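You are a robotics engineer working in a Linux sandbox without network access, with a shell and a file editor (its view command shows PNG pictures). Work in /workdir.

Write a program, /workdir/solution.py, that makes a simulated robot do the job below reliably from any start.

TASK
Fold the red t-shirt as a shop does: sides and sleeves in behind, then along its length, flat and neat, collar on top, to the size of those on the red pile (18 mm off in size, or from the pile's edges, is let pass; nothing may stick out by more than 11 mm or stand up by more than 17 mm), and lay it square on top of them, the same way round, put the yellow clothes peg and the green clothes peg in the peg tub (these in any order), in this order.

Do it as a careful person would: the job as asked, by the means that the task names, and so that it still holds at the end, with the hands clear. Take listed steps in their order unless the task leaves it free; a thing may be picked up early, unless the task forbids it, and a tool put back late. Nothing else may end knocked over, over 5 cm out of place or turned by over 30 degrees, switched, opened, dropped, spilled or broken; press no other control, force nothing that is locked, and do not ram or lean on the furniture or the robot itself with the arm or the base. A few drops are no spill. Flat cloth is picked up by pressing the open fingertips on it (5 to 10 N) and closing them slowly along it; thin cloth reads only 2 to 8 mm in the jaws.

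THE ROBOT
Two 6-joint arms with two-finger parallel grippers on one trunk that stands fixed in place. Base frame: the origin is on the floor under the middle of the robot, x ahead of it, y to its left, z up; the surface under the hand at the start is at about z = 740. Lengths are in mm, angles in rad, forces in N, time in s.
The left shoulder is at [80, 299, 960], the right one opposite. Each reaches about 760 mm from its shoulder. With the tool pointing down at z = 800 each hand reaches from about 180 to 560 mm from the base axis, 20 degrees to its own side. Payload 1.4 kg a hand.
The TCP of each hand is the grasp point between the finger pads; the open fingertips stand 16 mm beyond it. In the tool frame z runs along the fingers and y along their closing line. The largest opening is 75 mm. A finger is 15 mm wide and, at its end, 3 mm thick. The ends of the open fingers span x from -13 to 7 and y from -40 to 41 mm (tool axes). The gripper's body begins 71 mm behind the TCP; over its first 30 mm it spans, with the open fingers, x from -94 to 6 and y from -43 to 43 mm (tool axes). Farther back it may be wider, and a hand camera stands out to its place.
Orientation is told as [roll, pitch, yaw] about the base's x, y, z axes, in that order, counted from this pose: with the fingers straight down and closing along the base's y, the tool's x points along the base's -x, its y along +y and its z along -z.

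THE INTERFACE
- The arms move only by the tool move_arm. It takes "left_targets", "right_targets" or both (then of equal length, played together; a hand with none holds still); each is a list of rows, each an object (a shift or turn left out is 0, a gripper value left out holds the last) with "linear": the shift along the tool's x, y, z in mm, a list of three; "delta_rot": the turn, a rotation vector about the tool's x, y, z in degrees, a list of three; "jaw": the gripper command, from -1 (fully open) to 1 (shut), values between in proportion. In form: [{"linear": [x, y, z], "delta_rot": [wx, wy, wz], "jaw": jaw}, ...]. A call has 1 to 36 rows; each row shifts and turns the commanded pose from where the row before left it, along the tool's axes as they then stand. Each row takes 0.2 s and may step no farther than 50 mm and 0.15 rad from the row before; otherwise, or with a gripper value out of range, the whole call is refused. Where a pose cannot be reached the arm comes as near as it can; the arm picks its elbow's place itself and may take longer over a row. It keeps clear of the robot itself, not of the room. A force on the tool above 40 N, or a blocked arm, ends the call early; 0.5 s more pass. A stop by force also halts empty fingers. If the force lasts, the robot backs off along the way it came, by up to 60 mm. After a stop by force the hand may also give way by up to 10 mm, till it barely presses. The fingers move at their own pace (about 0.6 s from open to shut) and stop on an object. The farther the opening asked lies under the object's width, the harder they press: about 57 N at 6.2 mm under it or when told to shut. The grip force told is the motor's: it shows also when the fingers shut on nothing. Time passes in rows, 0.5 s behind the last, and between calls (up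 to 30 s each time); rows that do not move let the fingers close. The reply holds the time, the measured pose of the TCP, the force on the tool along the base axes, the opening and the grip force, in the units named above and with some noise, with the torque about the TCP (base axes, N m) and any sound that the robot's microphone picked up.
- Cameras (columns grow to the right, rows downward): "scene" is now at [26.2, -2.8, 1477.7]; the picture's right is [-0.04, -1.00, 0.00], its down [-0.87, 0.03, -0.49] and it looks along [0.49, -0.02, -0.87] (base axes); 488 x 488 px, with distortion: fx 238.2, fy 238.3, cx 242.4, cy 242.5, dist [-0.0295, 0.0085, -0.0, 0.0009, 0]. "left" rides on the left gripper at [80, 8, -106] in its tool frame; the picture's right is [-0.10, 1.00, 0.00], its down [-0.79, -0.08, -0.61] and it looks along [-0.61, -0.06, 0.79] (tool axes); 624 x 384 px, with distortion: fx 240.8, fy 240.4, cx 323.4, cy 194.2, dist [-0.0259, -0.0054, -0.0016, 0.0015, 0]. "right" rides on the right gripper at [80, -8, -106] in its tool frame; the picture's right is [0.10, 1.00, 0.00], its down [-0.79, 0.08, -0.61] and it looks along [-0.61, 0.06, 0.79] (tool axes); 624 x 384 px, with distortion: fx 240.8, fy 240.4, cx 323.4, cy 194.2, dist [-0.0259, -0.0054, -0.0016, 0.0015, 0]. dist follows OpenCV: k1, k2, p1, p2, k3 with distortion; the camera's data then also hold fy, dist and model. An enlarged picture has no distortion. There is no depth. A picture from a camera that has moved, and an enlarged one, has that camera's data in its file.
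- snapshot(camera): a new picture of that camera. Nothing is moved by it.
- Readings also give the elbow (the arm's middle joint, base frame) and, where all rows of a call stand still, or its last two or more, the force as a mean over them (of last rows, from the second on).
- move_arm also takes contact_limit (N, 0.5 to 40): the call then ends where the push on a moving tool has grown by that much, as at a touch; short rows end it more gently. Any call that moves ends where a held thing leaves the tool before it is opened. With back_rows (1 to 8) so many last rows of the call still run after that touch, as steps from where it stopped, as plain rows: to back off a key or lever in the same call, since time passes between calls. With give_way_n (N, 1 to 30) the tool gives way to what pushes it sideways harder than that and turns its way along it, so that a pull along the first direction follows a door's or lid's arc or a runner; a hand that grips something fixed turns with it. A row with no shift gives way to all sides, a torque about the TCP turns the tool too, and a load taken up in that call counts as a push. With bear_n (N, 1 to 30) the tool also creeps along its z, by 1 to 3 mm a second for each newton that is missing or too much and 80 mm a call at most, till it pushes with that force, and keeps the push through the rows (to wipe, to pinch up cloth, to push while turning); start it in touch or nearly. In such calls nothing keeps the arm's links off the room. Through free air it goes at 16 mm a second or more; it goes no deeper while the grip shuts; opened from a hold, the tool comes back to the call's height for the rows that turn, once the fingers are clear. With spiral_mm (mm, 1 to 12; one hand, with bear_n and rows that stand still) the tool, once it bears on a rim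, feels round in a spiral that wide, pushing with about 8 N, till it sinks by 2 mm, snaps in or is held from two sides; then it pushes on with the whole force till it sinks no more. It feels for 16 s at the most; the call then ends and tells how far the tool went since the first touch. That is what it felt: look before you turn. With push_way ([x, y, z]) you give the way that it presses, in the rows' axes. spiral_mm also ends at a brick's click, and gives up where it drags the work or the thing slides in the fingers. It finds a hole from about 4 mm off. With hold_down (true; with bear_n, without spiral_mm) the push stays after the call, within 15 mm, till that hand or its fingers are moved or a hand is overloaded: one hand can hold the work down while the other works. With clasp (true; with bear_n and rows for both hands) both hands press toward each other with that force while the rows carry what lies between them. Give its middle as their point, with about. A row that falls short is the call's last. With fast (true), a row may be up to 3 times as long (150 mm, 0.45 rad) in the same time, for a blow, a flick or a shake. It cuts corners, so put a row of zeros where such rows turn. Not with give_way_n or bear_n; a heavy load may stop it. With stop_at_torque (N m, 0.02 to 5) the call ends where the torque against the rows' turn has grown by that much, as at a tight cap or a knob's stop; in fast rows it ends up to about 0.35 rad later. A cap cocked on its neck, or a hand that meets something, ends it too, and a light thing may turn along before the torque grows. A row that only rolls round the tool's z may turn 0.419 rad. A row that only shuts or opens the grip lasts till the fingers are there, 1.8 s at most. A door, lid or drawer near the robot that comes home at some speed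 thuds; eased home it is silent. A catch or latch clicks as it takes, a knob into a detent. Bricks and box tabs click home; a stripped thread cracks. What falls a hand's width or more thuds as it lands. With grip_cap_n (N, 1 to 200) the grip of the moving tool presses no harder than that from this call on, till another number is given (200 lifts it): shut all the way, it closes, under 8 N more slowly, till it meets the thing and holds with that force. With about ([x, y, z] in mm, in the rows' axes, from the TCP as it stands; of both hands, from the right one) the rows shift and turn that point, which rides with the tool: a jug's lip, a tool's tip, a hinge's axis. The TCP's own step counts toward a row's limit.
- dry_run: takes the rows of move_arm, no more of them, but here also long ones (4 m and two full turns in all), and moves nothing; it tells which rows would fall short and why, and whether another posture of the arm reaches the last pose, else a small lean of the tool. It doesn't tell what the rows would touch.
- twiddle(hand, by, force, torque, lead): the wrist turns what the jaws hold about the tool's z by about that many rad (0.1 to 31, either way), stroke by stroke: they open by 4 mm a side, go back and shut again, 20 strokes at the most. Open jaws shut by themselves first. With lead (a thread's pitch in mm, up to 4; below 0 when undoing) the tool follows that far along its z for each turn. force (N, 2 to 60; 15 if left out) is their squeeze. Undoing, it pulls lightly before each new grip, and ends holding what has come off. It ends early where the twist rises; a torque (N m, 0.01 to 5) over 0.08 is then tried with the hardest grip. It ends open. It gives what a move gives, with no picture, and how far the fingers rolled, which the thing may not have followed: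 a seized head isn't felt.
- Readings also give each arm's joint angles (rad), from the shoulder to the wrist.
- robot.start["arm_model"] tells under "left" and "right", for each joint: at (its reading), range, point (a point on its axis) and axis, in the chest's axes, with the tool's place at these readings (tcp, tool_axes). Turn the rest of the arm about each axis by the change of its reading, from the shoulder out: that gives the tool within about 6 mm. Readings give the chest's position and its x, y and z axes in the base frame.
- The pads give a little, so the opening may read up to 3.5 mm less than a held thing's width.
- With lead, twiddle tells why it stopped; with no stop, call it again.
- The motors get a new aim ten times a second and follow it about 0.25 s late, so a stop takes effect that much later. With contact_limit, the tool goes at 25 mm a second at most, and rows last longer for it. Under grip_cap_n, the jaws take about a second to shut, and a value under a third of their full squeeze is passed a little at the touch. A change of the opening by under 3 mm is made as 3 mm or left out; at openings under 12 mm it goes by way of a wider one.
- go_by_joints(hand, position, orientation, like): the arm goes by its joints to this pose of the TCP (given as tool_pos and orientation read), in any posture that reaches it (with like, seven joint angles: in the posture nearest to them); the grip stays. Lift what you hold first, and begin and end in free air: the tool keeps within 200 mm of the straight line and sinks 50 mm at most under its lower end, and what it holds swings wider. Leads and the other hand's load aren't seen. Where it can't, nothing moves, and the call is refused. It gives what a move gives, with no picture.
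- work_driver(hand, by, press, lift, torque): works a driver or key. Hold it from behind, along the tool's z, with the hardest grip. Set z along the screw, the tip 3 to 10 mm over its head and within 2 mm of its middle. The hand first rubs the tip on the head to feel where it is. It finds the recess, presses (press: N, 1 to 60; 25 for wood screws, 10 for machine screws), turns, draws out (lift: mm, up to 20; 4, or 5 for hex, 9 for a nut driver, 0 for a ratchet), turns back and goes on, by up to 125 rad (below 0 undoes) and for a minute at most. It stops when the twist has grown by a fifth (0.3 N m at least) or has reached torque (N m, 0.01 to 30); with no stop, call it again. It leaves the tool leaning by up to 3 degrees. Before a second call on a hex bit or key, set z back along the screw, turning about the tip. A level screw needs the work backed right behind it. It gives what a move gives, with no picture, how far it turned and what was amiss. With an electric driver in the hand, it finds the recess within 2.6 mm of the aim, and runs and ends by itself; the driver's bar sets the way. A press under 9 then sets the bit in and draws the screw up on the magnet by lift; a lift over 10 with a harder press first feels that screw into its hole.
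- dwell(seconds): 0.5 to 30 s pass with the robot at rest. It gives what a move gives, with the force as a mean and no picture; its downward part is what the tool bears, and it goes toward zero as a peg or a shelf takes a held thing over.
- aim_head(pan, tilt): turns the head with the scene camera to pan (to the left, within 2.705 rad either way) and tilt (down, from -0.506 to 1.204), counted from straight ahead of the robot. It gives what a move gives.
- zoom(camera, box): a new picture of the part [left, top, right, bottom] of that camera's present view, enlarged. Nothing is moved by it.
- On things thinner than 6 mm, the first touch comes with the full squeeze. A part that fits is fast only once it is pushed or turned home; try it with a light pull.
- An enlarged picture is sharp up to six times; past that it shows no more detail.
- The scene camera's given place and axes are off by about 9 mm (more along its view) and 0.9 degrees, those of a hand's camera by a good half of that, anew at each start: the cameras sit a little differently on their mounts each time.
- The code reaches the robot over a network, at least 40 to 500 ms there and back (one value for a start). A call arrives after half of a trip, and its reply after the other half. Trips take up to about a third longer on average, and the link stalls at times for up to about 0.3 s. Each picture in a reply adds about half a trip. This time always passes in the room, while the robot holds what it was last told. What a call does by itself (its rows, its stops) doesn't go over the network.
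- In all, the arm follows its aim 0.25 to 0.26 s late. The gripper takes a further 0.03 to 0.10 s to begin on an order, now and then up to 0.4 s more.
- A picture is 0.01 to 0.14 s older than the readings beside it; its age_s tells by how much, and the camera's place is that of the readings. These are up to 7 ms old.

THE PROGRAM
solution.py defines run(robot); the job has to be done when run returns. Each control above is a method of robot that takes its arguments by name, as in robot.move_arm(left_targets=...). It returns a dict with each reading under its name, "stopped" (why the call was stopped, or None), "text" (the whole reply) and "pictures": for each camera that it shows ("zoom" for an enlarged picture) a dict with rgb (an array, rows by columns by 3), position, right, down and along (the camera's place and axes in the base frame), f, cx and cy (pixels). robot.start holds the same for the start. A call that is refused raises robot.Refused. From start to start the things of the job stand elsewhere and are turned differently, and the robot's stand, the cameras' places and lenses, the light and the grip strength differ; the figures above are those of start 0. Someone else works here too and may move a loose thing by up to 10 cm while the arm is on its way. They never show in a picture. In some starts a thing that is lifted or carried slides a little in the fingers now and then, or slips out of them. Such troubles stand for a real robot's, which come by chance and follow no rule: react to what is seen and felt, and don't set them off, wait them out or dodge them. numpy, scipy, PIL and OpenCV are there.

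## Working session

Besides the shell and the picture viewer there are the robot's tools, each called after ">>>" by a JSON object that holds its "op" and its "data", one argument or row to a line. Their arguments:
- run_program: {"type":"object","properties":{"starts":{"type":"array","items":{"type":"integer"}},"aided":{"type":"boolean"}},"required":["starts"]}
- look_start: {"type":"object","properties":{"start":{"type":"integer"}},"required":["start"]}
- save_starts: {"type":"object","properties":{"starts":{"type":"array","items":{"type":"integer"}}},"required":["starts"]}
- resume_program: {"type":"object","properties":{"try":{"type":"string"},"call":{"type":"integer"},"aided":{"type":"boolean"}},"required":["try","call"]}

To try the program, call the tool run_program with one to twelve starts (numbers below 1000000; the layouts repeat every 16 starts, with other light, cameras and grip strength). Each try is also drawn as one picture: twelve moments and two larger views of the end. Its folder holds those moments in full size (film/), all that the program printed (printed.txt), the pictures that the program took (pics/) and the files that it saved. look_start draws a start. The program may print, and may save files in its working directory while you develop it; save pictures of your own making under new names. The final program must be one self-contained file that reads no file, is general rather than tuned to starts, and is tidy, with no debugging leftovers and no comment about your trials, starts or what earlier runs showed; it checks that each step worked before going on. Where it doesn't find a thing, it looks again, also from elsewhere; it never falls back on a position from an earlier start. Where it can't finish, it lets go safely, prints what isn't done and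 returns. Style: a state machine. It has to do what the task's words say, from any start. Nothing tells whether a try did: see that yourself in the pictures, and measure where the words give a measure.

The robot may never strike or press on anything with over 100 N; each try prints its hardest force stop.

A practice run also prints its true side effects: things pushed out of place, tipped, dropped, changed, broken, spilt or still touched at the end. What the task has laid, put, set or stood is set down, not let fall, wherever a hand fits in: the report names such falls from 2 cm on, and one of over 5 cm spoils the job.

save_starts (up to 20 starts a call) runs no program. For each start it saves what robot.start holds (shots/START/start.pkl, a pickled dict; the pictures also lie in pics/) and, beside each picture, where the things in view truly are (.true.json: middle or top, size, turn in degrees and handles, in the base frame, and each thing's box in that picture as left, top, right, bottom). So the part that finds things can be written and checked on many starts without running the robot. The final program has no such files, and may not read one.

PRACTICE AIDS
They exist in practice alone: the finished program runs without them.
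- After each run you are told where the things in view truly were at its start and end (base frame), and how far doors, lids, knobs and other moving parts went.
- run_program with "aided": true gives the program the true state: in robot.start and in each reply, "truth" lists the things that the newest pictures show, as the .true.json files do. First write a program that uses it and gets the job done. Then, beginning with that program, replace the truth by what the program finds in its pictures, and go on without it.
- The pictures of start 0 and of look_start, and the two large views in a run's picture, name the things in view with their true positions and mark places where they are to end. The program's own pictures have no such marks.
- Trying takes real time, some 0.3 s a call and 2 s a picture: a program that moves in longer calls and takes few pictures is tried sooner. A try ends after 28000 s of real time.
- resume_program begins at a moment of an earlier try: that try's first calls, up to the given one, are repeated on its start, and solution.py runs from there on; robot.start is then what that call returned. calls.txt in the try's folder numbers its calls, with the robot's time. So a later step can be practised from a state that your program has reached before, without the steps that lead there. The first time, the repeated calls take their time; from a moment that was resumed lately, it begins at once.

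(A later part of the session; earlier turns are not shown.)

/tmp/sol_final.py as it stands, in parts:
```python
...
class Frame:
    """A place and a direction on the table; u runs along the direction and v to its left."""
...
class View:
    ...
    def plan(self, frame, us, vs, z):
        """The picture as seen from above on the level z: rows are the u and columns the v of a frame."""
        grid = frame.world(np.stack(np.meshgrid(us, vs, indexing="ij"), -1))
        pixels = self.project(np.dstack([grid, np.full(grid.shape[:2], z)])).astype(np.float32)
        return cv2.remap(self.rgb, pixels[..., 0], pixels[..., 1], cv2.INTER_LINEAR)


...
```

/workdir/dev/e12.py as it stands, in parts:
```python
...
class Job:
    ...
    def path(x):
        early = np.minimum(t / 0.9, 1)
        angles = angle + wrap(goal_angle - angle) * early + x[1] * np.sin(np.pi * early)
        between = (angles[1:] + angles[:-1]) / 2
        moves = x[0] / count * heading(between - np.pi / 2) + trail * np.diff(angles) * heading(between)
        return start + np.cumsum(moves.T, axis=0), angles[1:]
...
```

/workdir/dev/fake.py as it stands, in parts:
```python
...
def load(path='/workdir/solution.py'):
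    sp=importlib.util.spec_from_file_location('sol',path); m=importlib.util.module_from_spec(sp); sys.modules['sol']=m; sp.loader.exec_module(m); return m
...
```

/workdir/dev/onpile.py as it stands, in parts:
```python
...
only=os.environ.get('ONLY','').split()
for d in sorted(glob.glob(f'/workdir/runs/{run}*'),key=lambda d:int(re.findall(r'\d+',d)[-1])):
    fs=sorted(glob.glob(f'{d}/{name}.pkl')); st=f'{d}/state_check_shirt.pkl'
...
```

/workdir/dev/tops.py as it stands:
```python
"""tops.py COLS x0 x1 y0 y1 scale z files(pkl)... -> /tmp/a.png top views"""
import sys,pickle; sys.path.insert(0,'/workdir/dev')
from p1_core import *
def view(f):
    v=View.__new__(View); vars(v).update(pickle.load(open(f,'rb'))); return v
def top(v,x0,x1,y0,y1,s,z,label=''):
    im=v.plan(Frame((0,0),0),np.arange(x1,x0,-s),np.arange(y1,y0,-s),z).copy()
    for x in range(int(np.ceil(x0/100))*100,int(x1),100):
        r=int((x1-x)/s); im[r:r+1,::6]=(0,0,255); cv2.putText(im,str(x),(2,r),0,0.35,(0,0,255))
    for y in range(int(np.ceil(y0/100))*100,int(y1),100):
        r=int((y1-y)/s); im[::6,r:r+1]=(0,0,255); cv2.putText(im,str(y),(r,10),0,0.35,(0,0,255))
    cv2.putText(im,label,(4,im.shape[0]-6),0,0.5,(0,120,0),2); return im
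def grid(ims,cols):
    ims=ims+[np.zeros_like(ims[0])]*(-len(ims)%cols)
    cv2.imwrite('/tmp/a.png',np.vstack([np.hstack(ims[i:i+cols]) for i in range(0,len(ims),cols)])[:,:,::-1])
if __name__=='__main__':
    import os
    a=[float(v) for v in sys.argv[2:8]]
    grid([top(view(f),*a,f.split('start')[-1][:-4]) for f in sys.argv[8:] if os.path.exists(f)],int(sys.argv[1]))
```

```bash
cd /workdir; cat > dev/strips.py <<'E'
"""strips.py RUN -> top views in the strip's frame"""
import sys,re,glob,os; sys.path.insert(0,'/workdir/dev')
from tops import *
run=sys.argv[1]; ims=[]; only=os.environ.get('ONLY','').split()
for d in sorted(glob.glob(f'/workdir/runs/{run}*'),key=lambda d:int(re.findall(r'\d+',d)[-1])):
    fs=sorted(glob.glob(f'{d}/v*_strip.pkl')); st=f'{d}/state_end.pkl'
    if only and d.split('start')[-1] not in only: continue
    if not fs or not os.path.exists(st): continue
    p=pickle.load(open(st,'rb'))['job']['strip'][1]['frame'][1]; F=Frame(p['origin'],p['angle']); s=float(os.environ.get('S',0.9))
    im=view(fs[-1]).plan(F,np.arange(520,-25,-s),np.arange(140,-140,-s),747).copy()
    for v in (-107.5,0,107.5): im[::5,int((140-v)/s)]=(0,0,255)
    cv2.putText(im,d.split('start')[-1],(4,16),0,0.6,(0,0,0),2); ims.append(im)
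grid(ims,min(6,len(ims)))
E
python3 dev/strips.py 031; for s in 0 1 2 3 5 6 7 8 9 12 15; do echo $s $(sed -n '/===== take_shirt/,/===== fetch/p' runs/031_start$s/log.txt | grep -E "^(pinch|upper|closed)" | cut -c1-110 | tr '\n' '|'); done
```

```text
0 pinch left [217.7 -8.5 744.9] [ -1.9 -20.1]|closed left [-1.9 -0.6 3.7] 5.1 [-0.8 0.2 8.8]|upper [215. -8.4 846.1] [615.5 -21.8] [629.8 -17.3] 1.7777000176111906 1.0|upper [215. -8.4 879.4] [612.8 -17.8] [611.4 -7.4] 3.5048317063774537 1.0|pinch right [611.4 -7.4 746.5] [20.6 34.4]|closed right [-2.5 -2. -3.7] 2.9 [-4.4 -2.5 7. ]|
1 pinch left [208. -85.3 745.9] [ -4.5 -28.6]|closed left [-2.2 0.6 1.2] 3.1 [ 0.8 -1.6 8.8]|pinch right [628.9 -76.5 746.2] [15.4 31.5]|closed right [-5.2 -0.8 -5.2] 2.6 [2.5 0.8 8.8]|
2 pinch left [ 263.2 -163.9 742.8] [11.3 -2.9]|closed left [-3.6 0.7 1.7] 1.9 [-0.4 0.5 9.3]|upper [ 235.1 -163.9 772.5] [ 665.2 -165.3] [ 666.2 -152.4] 0.828809679817135 1.0|pinch right [ 666.2 -152.4 746.5] [ 9.8 34.4]|closed right [-4. -0.8 -4.1] 2.8 [3.2 0.8 9.1]|
3 pinch left [ 260.5 -145.1 743.5] [ 6.4 -8.6]|closed left [-0.6 0.7 0.9] 5.2 [-0.4 0.7 10. ]|upper [ 228.6 -145. 772.5] [ 658.5 -140.7] [ 664. -122.6] 3.3360292149235096 1.0|pinch right [ 664. -122.6 746.5] [12.5 34.4]|closed right [-4.3 -1.6 -3.2] 3.0 [-6.9 -2.1 7.1]|
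5 pinch left [ 310.2 -184. 744.6] [-19.3 17.2]|closed left [-11.8 2.6 1.7] 0.0 [ 0.8 0.2 10.1]|pinch left [ 306.2 -183.8 744.6] [-25. 17.2]|closed left [-0.1 -2.1 1.2] 3.4 [-0.9 0.4 10.2]|upper [ 245.3 -183.7 772.5] [ 671. -197.4] [ 658.2 -165.4] 5.004825913028389 0.9876543209876543|pinch right [ 658.2 -165.4 746.2] [10.4 31.5]|closed right [-2. -1.4 -0.7] 2.9 [0.7 0.7 9.3]|
6 pinch left [ 206.8 -145.2 745.9] [ 11.3 -28.6]|closed left [-2.4 0.9 1.8] 4.2 [-0.3 0.6 8.3]|pinch right [ 627.8 -146.1 745.5] [10.6 25.8]|closed right [-5.6 0.9 -3.7] 2.7 [-4.2 -1.1 8. ]|
7 pinch left [212.4 -94.5 745.9] [ -3.4 -28.6]|closed left [0.6 1. 0.7] 4.4 [ 2.7 -4.3 8.9]|pinch right [645. -76.7 746.5] [15.3 34.4]|closed right [-5.4 1.4 -2.4] 4.4 [1.6 0.4 9.1]|
8 pinch left [247.4 4.4 743.9] [ -0.1 -11.5]|closed left [-1.6 -0.2 1.8] 5.9 [-0.5 0.2 9.2]|upper [215. 4.4 874.5] [601.4 4. ] [620.9 26.4] 8.661407132927462 1.0|upper [215. 4.4 929.5] [590.3 21.7] [583.2 37. ] 11.626803204935106 1.0|pinch right [583.2 37. 746.5] [26.4 34.4]|closed right [-3. -4.4 -2.1] 3.4 [-0.4 -1.1 6.8]|
9 pinch left [207. 7.3 745.9] [ -7.5 -28.6]|closed left [-2.9 0.1 2.1] 4.9 [ 0.8 -1.1 9.2]|upper [215. 7.4 888. ] [584.1 33.1] [594.8 45.4] 6.723740911931184 0.9876543209876543|upper [215. 7.4 919.8] [576.9 43.3] [570.3 55. ] 8.437887502669433 1.0|pinch right [570.3 55. 746.5] [26.9 34.4]|closed right [-2.7 -2. -0.6] 3.6 [1.2 1.1 9.7]|
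12 pinch left [300.1 -89.7 742.5] [ 1.5 -0. ]|closed left [-2.5 0.7 1.2] 5.7 [-0.5 0.8 7.9]|upper [215. -89.7 799.4] [640. -80.6] [642.7 -41.7] 7.929737655786256 1.0|upper [215. -89.7 841.2] [624.9 -44.1] [632.2 -38.2] 9.825441531071062 1.0|pinch right [632.2 -38.2 746.5] [20.2 34.4]|closed right [-4. -0.6 -2.3] 2.9 [2.3 0.8 9.5]|
15 pinch left [257.8 7.6 743.2] [-1.1 -5.7]|closed left [-2.3 1.5 2.8] 4.4 [-1.7 1.6 9.7]|upper [215. 7.7 877.6] [603.7 0.9] [626.8 29.5] 6.377962209096496 0.9753086419753086|upper [215. 7.7 943.8] [589.1 25.3] [583.8 42.4] 11.149024987200704 1.0|pinch right [583.8 42.4 746.5] [26.6 34.4]|closed right [-2.9 -1.7 -1.7] 3.9 [-2.6 -1.2 8.9]|
```

View /tmp/a.png

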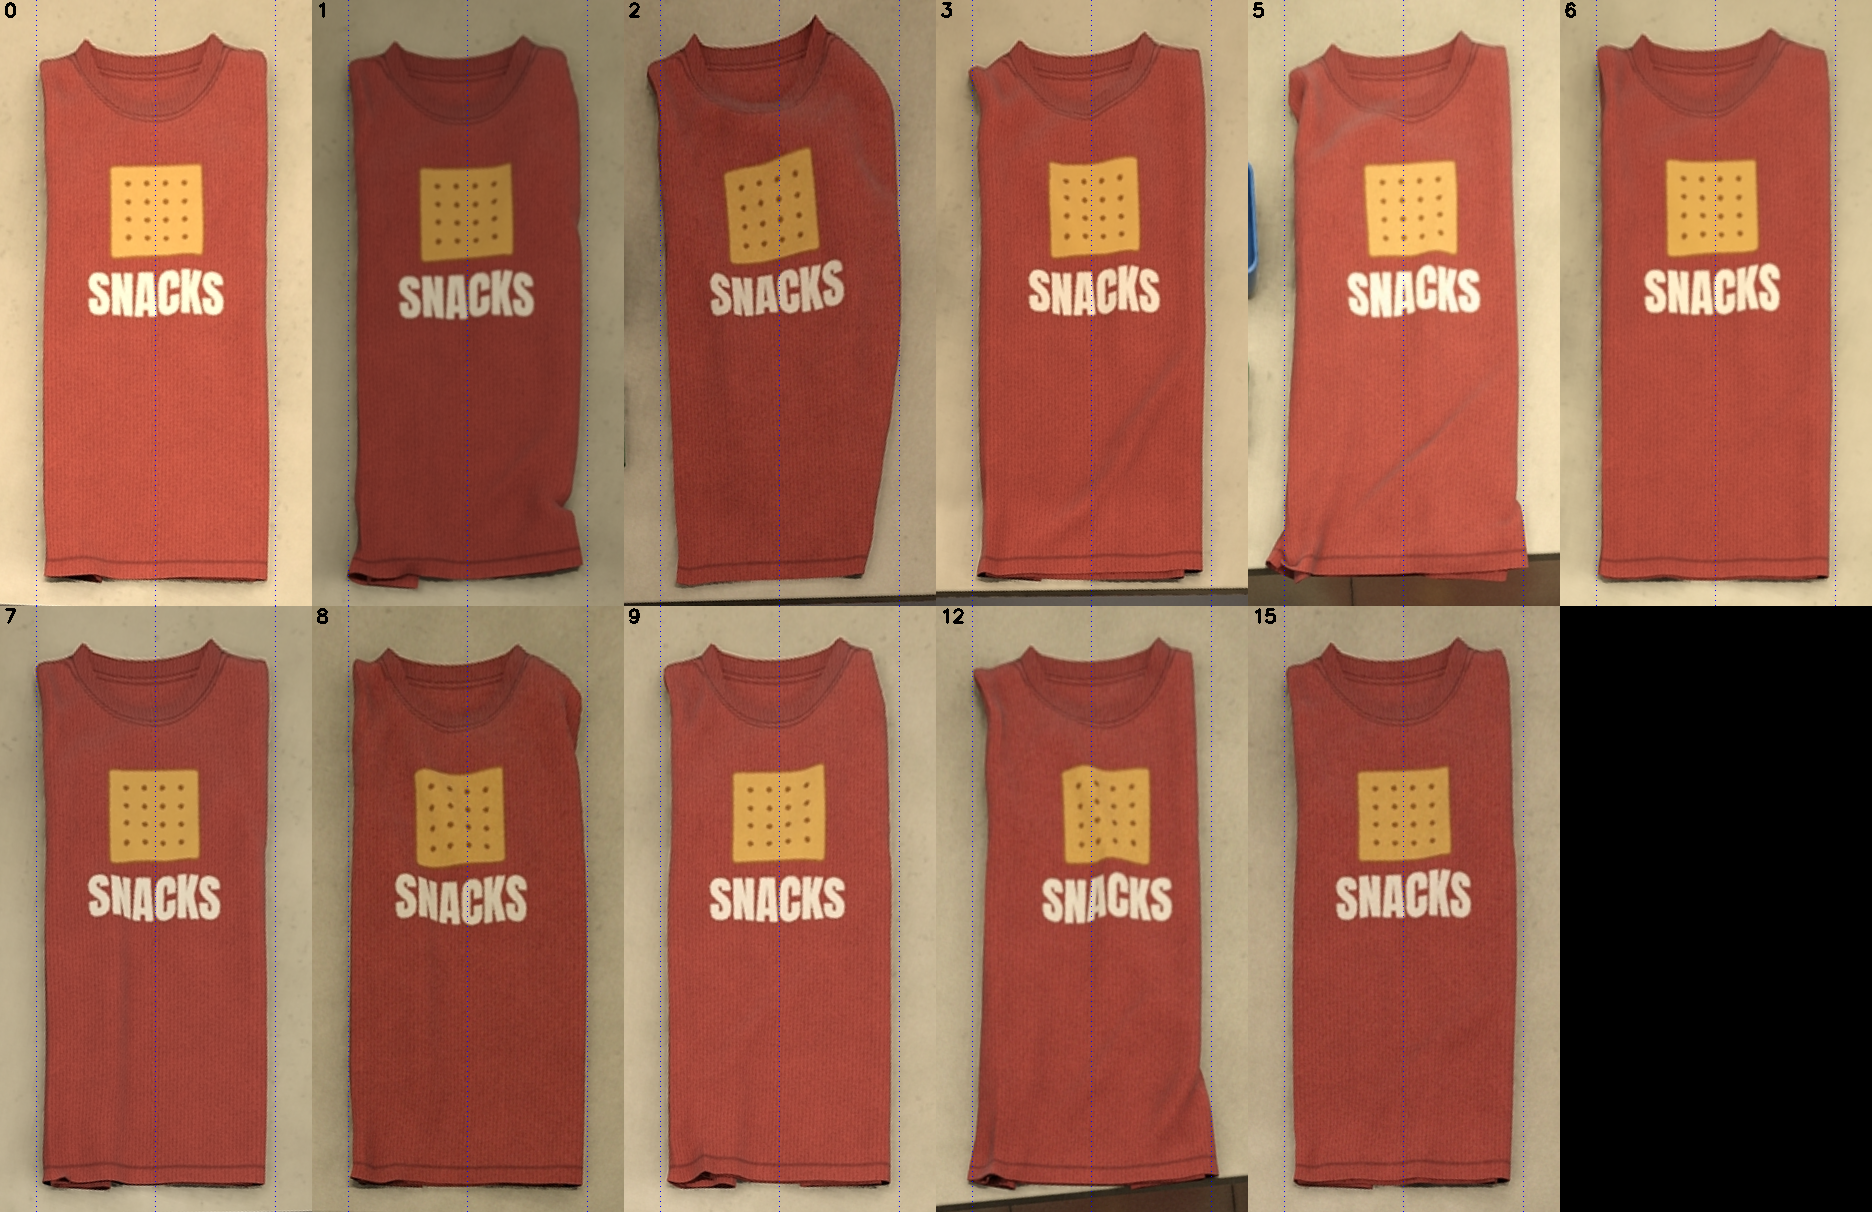

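```bash
cd /workdir; for s in 0 3 6 9 15 12; do echo == $s; sed -n '/===== take_middle/,/===== check/p' runs/031_start$s/log.txt | grep -E "^(pinch|closed|left at|right at|barred)" | cut -c1-130 | tail -10;  done; sed -n '/===== fold_sides/,/===== fetch/p' runs/031_start12/log.txt | grep -E "^(left at|right at|barred)" | cut -c1-130;  sed -n '/===== fold_sides/,/===== fetch/p' runs/031_start0/log.txt | grep -E "^(left at|right at|barred)" | cut -c1-130
```

```text
== 0
pinch left [463.8 -30.7 747.5] [-89.3  28.6]
pinch right [ 465.  -132.9  747.5] [-269.3   28.6]
closed left [-0.7  1.8 -0.1] 6.6 [-2.5  1.1 12.5]
closed right [-2.3 -0.9 -1.4] 6.6 [-1.6 -0.2 12.1]
left at [ 372.8  -34.5 1017.2] err [-0.8 -5.9  2.2] w 6.6 tool z [ 15.8 -72.4 -67.1]
right at [ 372.2 -132.8 1015.4] err [-2.6  4.2  0.4] w 6.4 tool z [ 14.4  73.  -66.8]
left at [ 490.2 -253.7 1005.5] err [-0.8 -6.3 -4.3] w 6.6 tool z [ 35.3 -81.5 -45.9]
right at [ 490.1 -344.  1006.8] err [-7.8 11.4 -3. ] w 6.4 tool z [ 25.3  69.2 -67.6]
left at [ 284.1 -260.3  799.8] err [5.6 0.8 6.9] w 6.6 tool z [ 35.2 -45.5 -81.8]
right at [ 289.6 -372.   798.1] err [ 4.4 -3.   5.1] w 6.6 tool z [ 22.7  40.4 -88.6]
== 3
pinch left [459.  -32.5 747.5] [-90.   28.6]
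pinch right [ 459.  -137.6  747.5] [-270.    28.6]
closed left [-1.8  4.3 -2. ] 6.7 [-2.6  1.4 12.5]
closed right [ 0.6 -4.  -1.3] 6.7 [-0.7  0.1 12.7]
left at [ 367.8  -25.3 1009.4] err [-1.   4.  -5.5] w 6.7 tool z [ 16.7 -48.  -86.1]
right at [ 366.  -140.6 1010. ] err [-3.1  0.1 -5.1] w 6.7 tool z [ 16.8  48.  -86.1]
left at [ 480.2 -256.5  999.4] err [ -3.2   0.1 -10.3] w 6.7 tool z [ 48.3 -73.2 -48.1]
right at [ 485.6 -363.5 1000.7] err [-5.8  4.2 -9.2] w 6.7 tool z [ 24.4  49.9 -83.2]
left at [ 280.5 -255.7  793.9] err [ 9.5 15.4  1. ] w 6.7 tool z [ 35.9 -39.9 -84.4]
right at [ 283.5 -381.   798.5] err [4.5 1.3 5.5] w 6.7 tool z [ 30.9  33.8 -88.9]
== 6
pinch left [459.5 -35.5 747.5] [-89.5  28.6]
pinch right [ 460.6 -144.5  747.5] [-269.5   28.6]
closed left [-3.7  2.3 -2.4] 6.8 [-2.4  1.5 10.6]
closed right [-2.2  0.6  0.2] 6.8 [-1.7  0.1 13.1]
left at [ 368.   -37.9 1016.6] err [-1.4 -4.8  1.6] w 6.6 tool z [ 15.4 -73.3 -66.3]
right at [ 366.6 -141.8 1013.7] err [-3.9  6.8 -1.3] w 6.6 tool z [ 13.9  72.9 -67. ]
left at [ 477.7 -272.8  997.8] err [ -7.9  -7.7 -12.1] w 6.6 tool z [ 34.  -83.8 -42.7]
right at [ 482.8 -370.3 1001.6] err [-9.  10.3 -8.1] w 6.6 tool z [ 30.   66.6 -68.3]
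left at [ 279.6 -265.8  793.4] err [ 6.6 10.9  0.4] w 6.6 tool z [ 32.9 -43.4 -83.8]
right at [ 288.7 -393.8  802.5] err [ 9.5 -1.8  9.5] w 6.6 tool z [ 35.2  26.4 -89.8]
== 9
pinch left [464.6 -35.2 747.5] [-89.8  28.6]
pinch right [ 465.  -138.5  747.5] [-269.8   28.6]
closed left [-4.7  2.7 -1.4] 6.6 [ 0.2 -0.1 12.8]
closed right [-2.5 -2.7  0.2] 7.0 [-2.4 -0.9 14.2]
left at [ 372.5  -32.2 1014.7] err [-2.   0.2 -0.4] w 6.6 tool z [ 17.3 -47.6 -86.2]
right at [ 371.4 -141.8 1012.3] err [-3.6  0.2 -2.7] w 6.8 tool z [ 16.4  47.7 -86.3]
left at [ 479.8 -258.3  996.8] err [ -3.8  -3.5 -13.1] w 6.6 tool z [ 48.4 -72.8 -48.6]
right at [ 483.  -354.8 1002.7] err [-8.6  9.3 -7.2] w 6.8 tool z [ 21.2  52.  -82.8]
left at [ 280.  -266.5  802.6] err [8.8 3.8 9.6] w 6.6 tool z [ 32.  -40.6 -85.6]
right at [ 289.4 -389.6  797.7] err [ 10.2 -10.    4.8] w 6.8 tool z [ 36.4  34.1 -86.6]
== 15
pinch left [457.5 -36.6 747.5] [-90.   28.6]
pinch right [ 457.5 -138.5  747.5] [90.  28.6]
closed left [-3.   3.5 -1.1] 7.1 [-1.7  1.3 11.6]
closed right [-2.8 -3.9  0. ] 6.7 [ 0.2  0.7 12.1]
left at [ 456.7  -33.3 1013. ] err [-0.6  0.1 -2. ] w 6.9 tool z [ 16.5 -47.4 -86.5]
right at [ 456.9 -144.1 1012.5] err [-0.4 -2.5 -2.6] w 6.4 tool z [ 16.1  47.6 -86.5]
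left at [ 483.6 -265.1 1000.7] err [-0.7 -1.  -9.2] w 6.9 tool z [ 48.3 -74.8 -45.5]
right at [ 485.  -364.1 1002.2] err [-4.   8.  -7.7] w 6.4 tool z [ 21.4  51.3 -83.1]
left at [ 282.4 -262.2  796.2] err [10.8 11.2  3.2] w 6.9 tool z [ 34.2 -43.  -83.6]
right at [ 283.  -386.   800.6] err [ 6.8 -4.6  7.6] w 6.4 tool z [ 32.3  30.8 -89.5]
== 12
pinch left [500.5 -34.7 747.5] [-94.1  28.6]
pinch right [ 493.5 -131.1  747.5] [85.9 28.6]
closed left [ 2.7  3.2 -5. ] 7.0 [-3.   1.5  8.8]
closed right [-1.3 -2.1  0.1] 6.8 [-3.3 -0.4 11.5]
left at [ 563.5  -34.4 1007.9] err [-6.9  2.1 -7.2] w 6.8 tool z [ 32.3 -62.2 -71.3]
right at [ 557.  -138.  1013.2] err [-5.8  1.2 -1.8] w 6.8 tool z [ 25.2  48.7 -83.6]
left at [ 492.  -264.6  984.4] err [ -1.8  -2.1 -25.6] w 6.8 tool z [ 46.9 -75.  -46.7]
right at [ 491.1 -363.2 1001.5] err [-5.2  2.3 -8.4] w 6.8 tool z [ 24.2  49.2 -83.6]
left at [ 290.  -257.4  795.8] err [ 9.1 10.8  2.7] w 6.8 tool z [ 32.4 -44.4 -83.6]
right at [ 286.  -372.7  796.3] err [ 2.7 -1.7  3.3] w 6.8 tool z [ 38.7  35.9 -84.9]
left at [ 266.5   45.2 1108.4] err [ 4.5  0.2 -4.4] w 2.9 tool z [ -4.4 -63.7 -76.9]
right at [ 701.6    9.5 1151.2] err [-5.7  0.1 -6.2] w 2.9 tool z [93.9 34.  -6. ]
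left at [ 247.9 -180.8  944.1] err [ 5.3  3.4 -9.1] w 2.9 tool z [-14.3 -78.5 -60.3]
right at [ 684.6 -220.6  946.8] err [-5.5 -0.6 -6.2] w 2.6 tool z [ 68.7   6.6 -72.4]
left at [264.8  20.8 753.4] err [ 2.  -4.   0.3] w 2.9 tool z [-41.2 -25.8 -87.4]
right at [699.6 -11.1 752.5] err [-3.8 -0.8 -0.5] w 2.6 tool z [ 82.3   7.4 -56.3]
left at [ 221.1   28.8 1109.3] err [ 4.1 -1.3 -3.6] w 2.9 tool z [  1.4 -63.3 -77.4]
right at [ 658.9   30.6 1134.6] err [ -1.    0.6 -22.5] w 2.9 tool z [ 89.1  39.2 -23.2]
left at [ 222.9 -198.4  945.5] err [ 7.   1.6 -7.5] w 2.9 tool z [ -7.6 -79.7 -59.9]
right at [ 656.9 -200.1  944.3] err [-4.  -0.1 -8.7] w 2.9 tool z [ 60.6  10.2 -78.9]
left at [221.7   4.8 755.1] err [ 2.2 -5.2  2. ] w 2.7 tool z [-38.4 -29.2 -87.6]
right at [656.1  10.1 748.8] err [-1.3  0.2 -4.2] w 2.9 tool z [ 72.2   8.3 -68.7]
```

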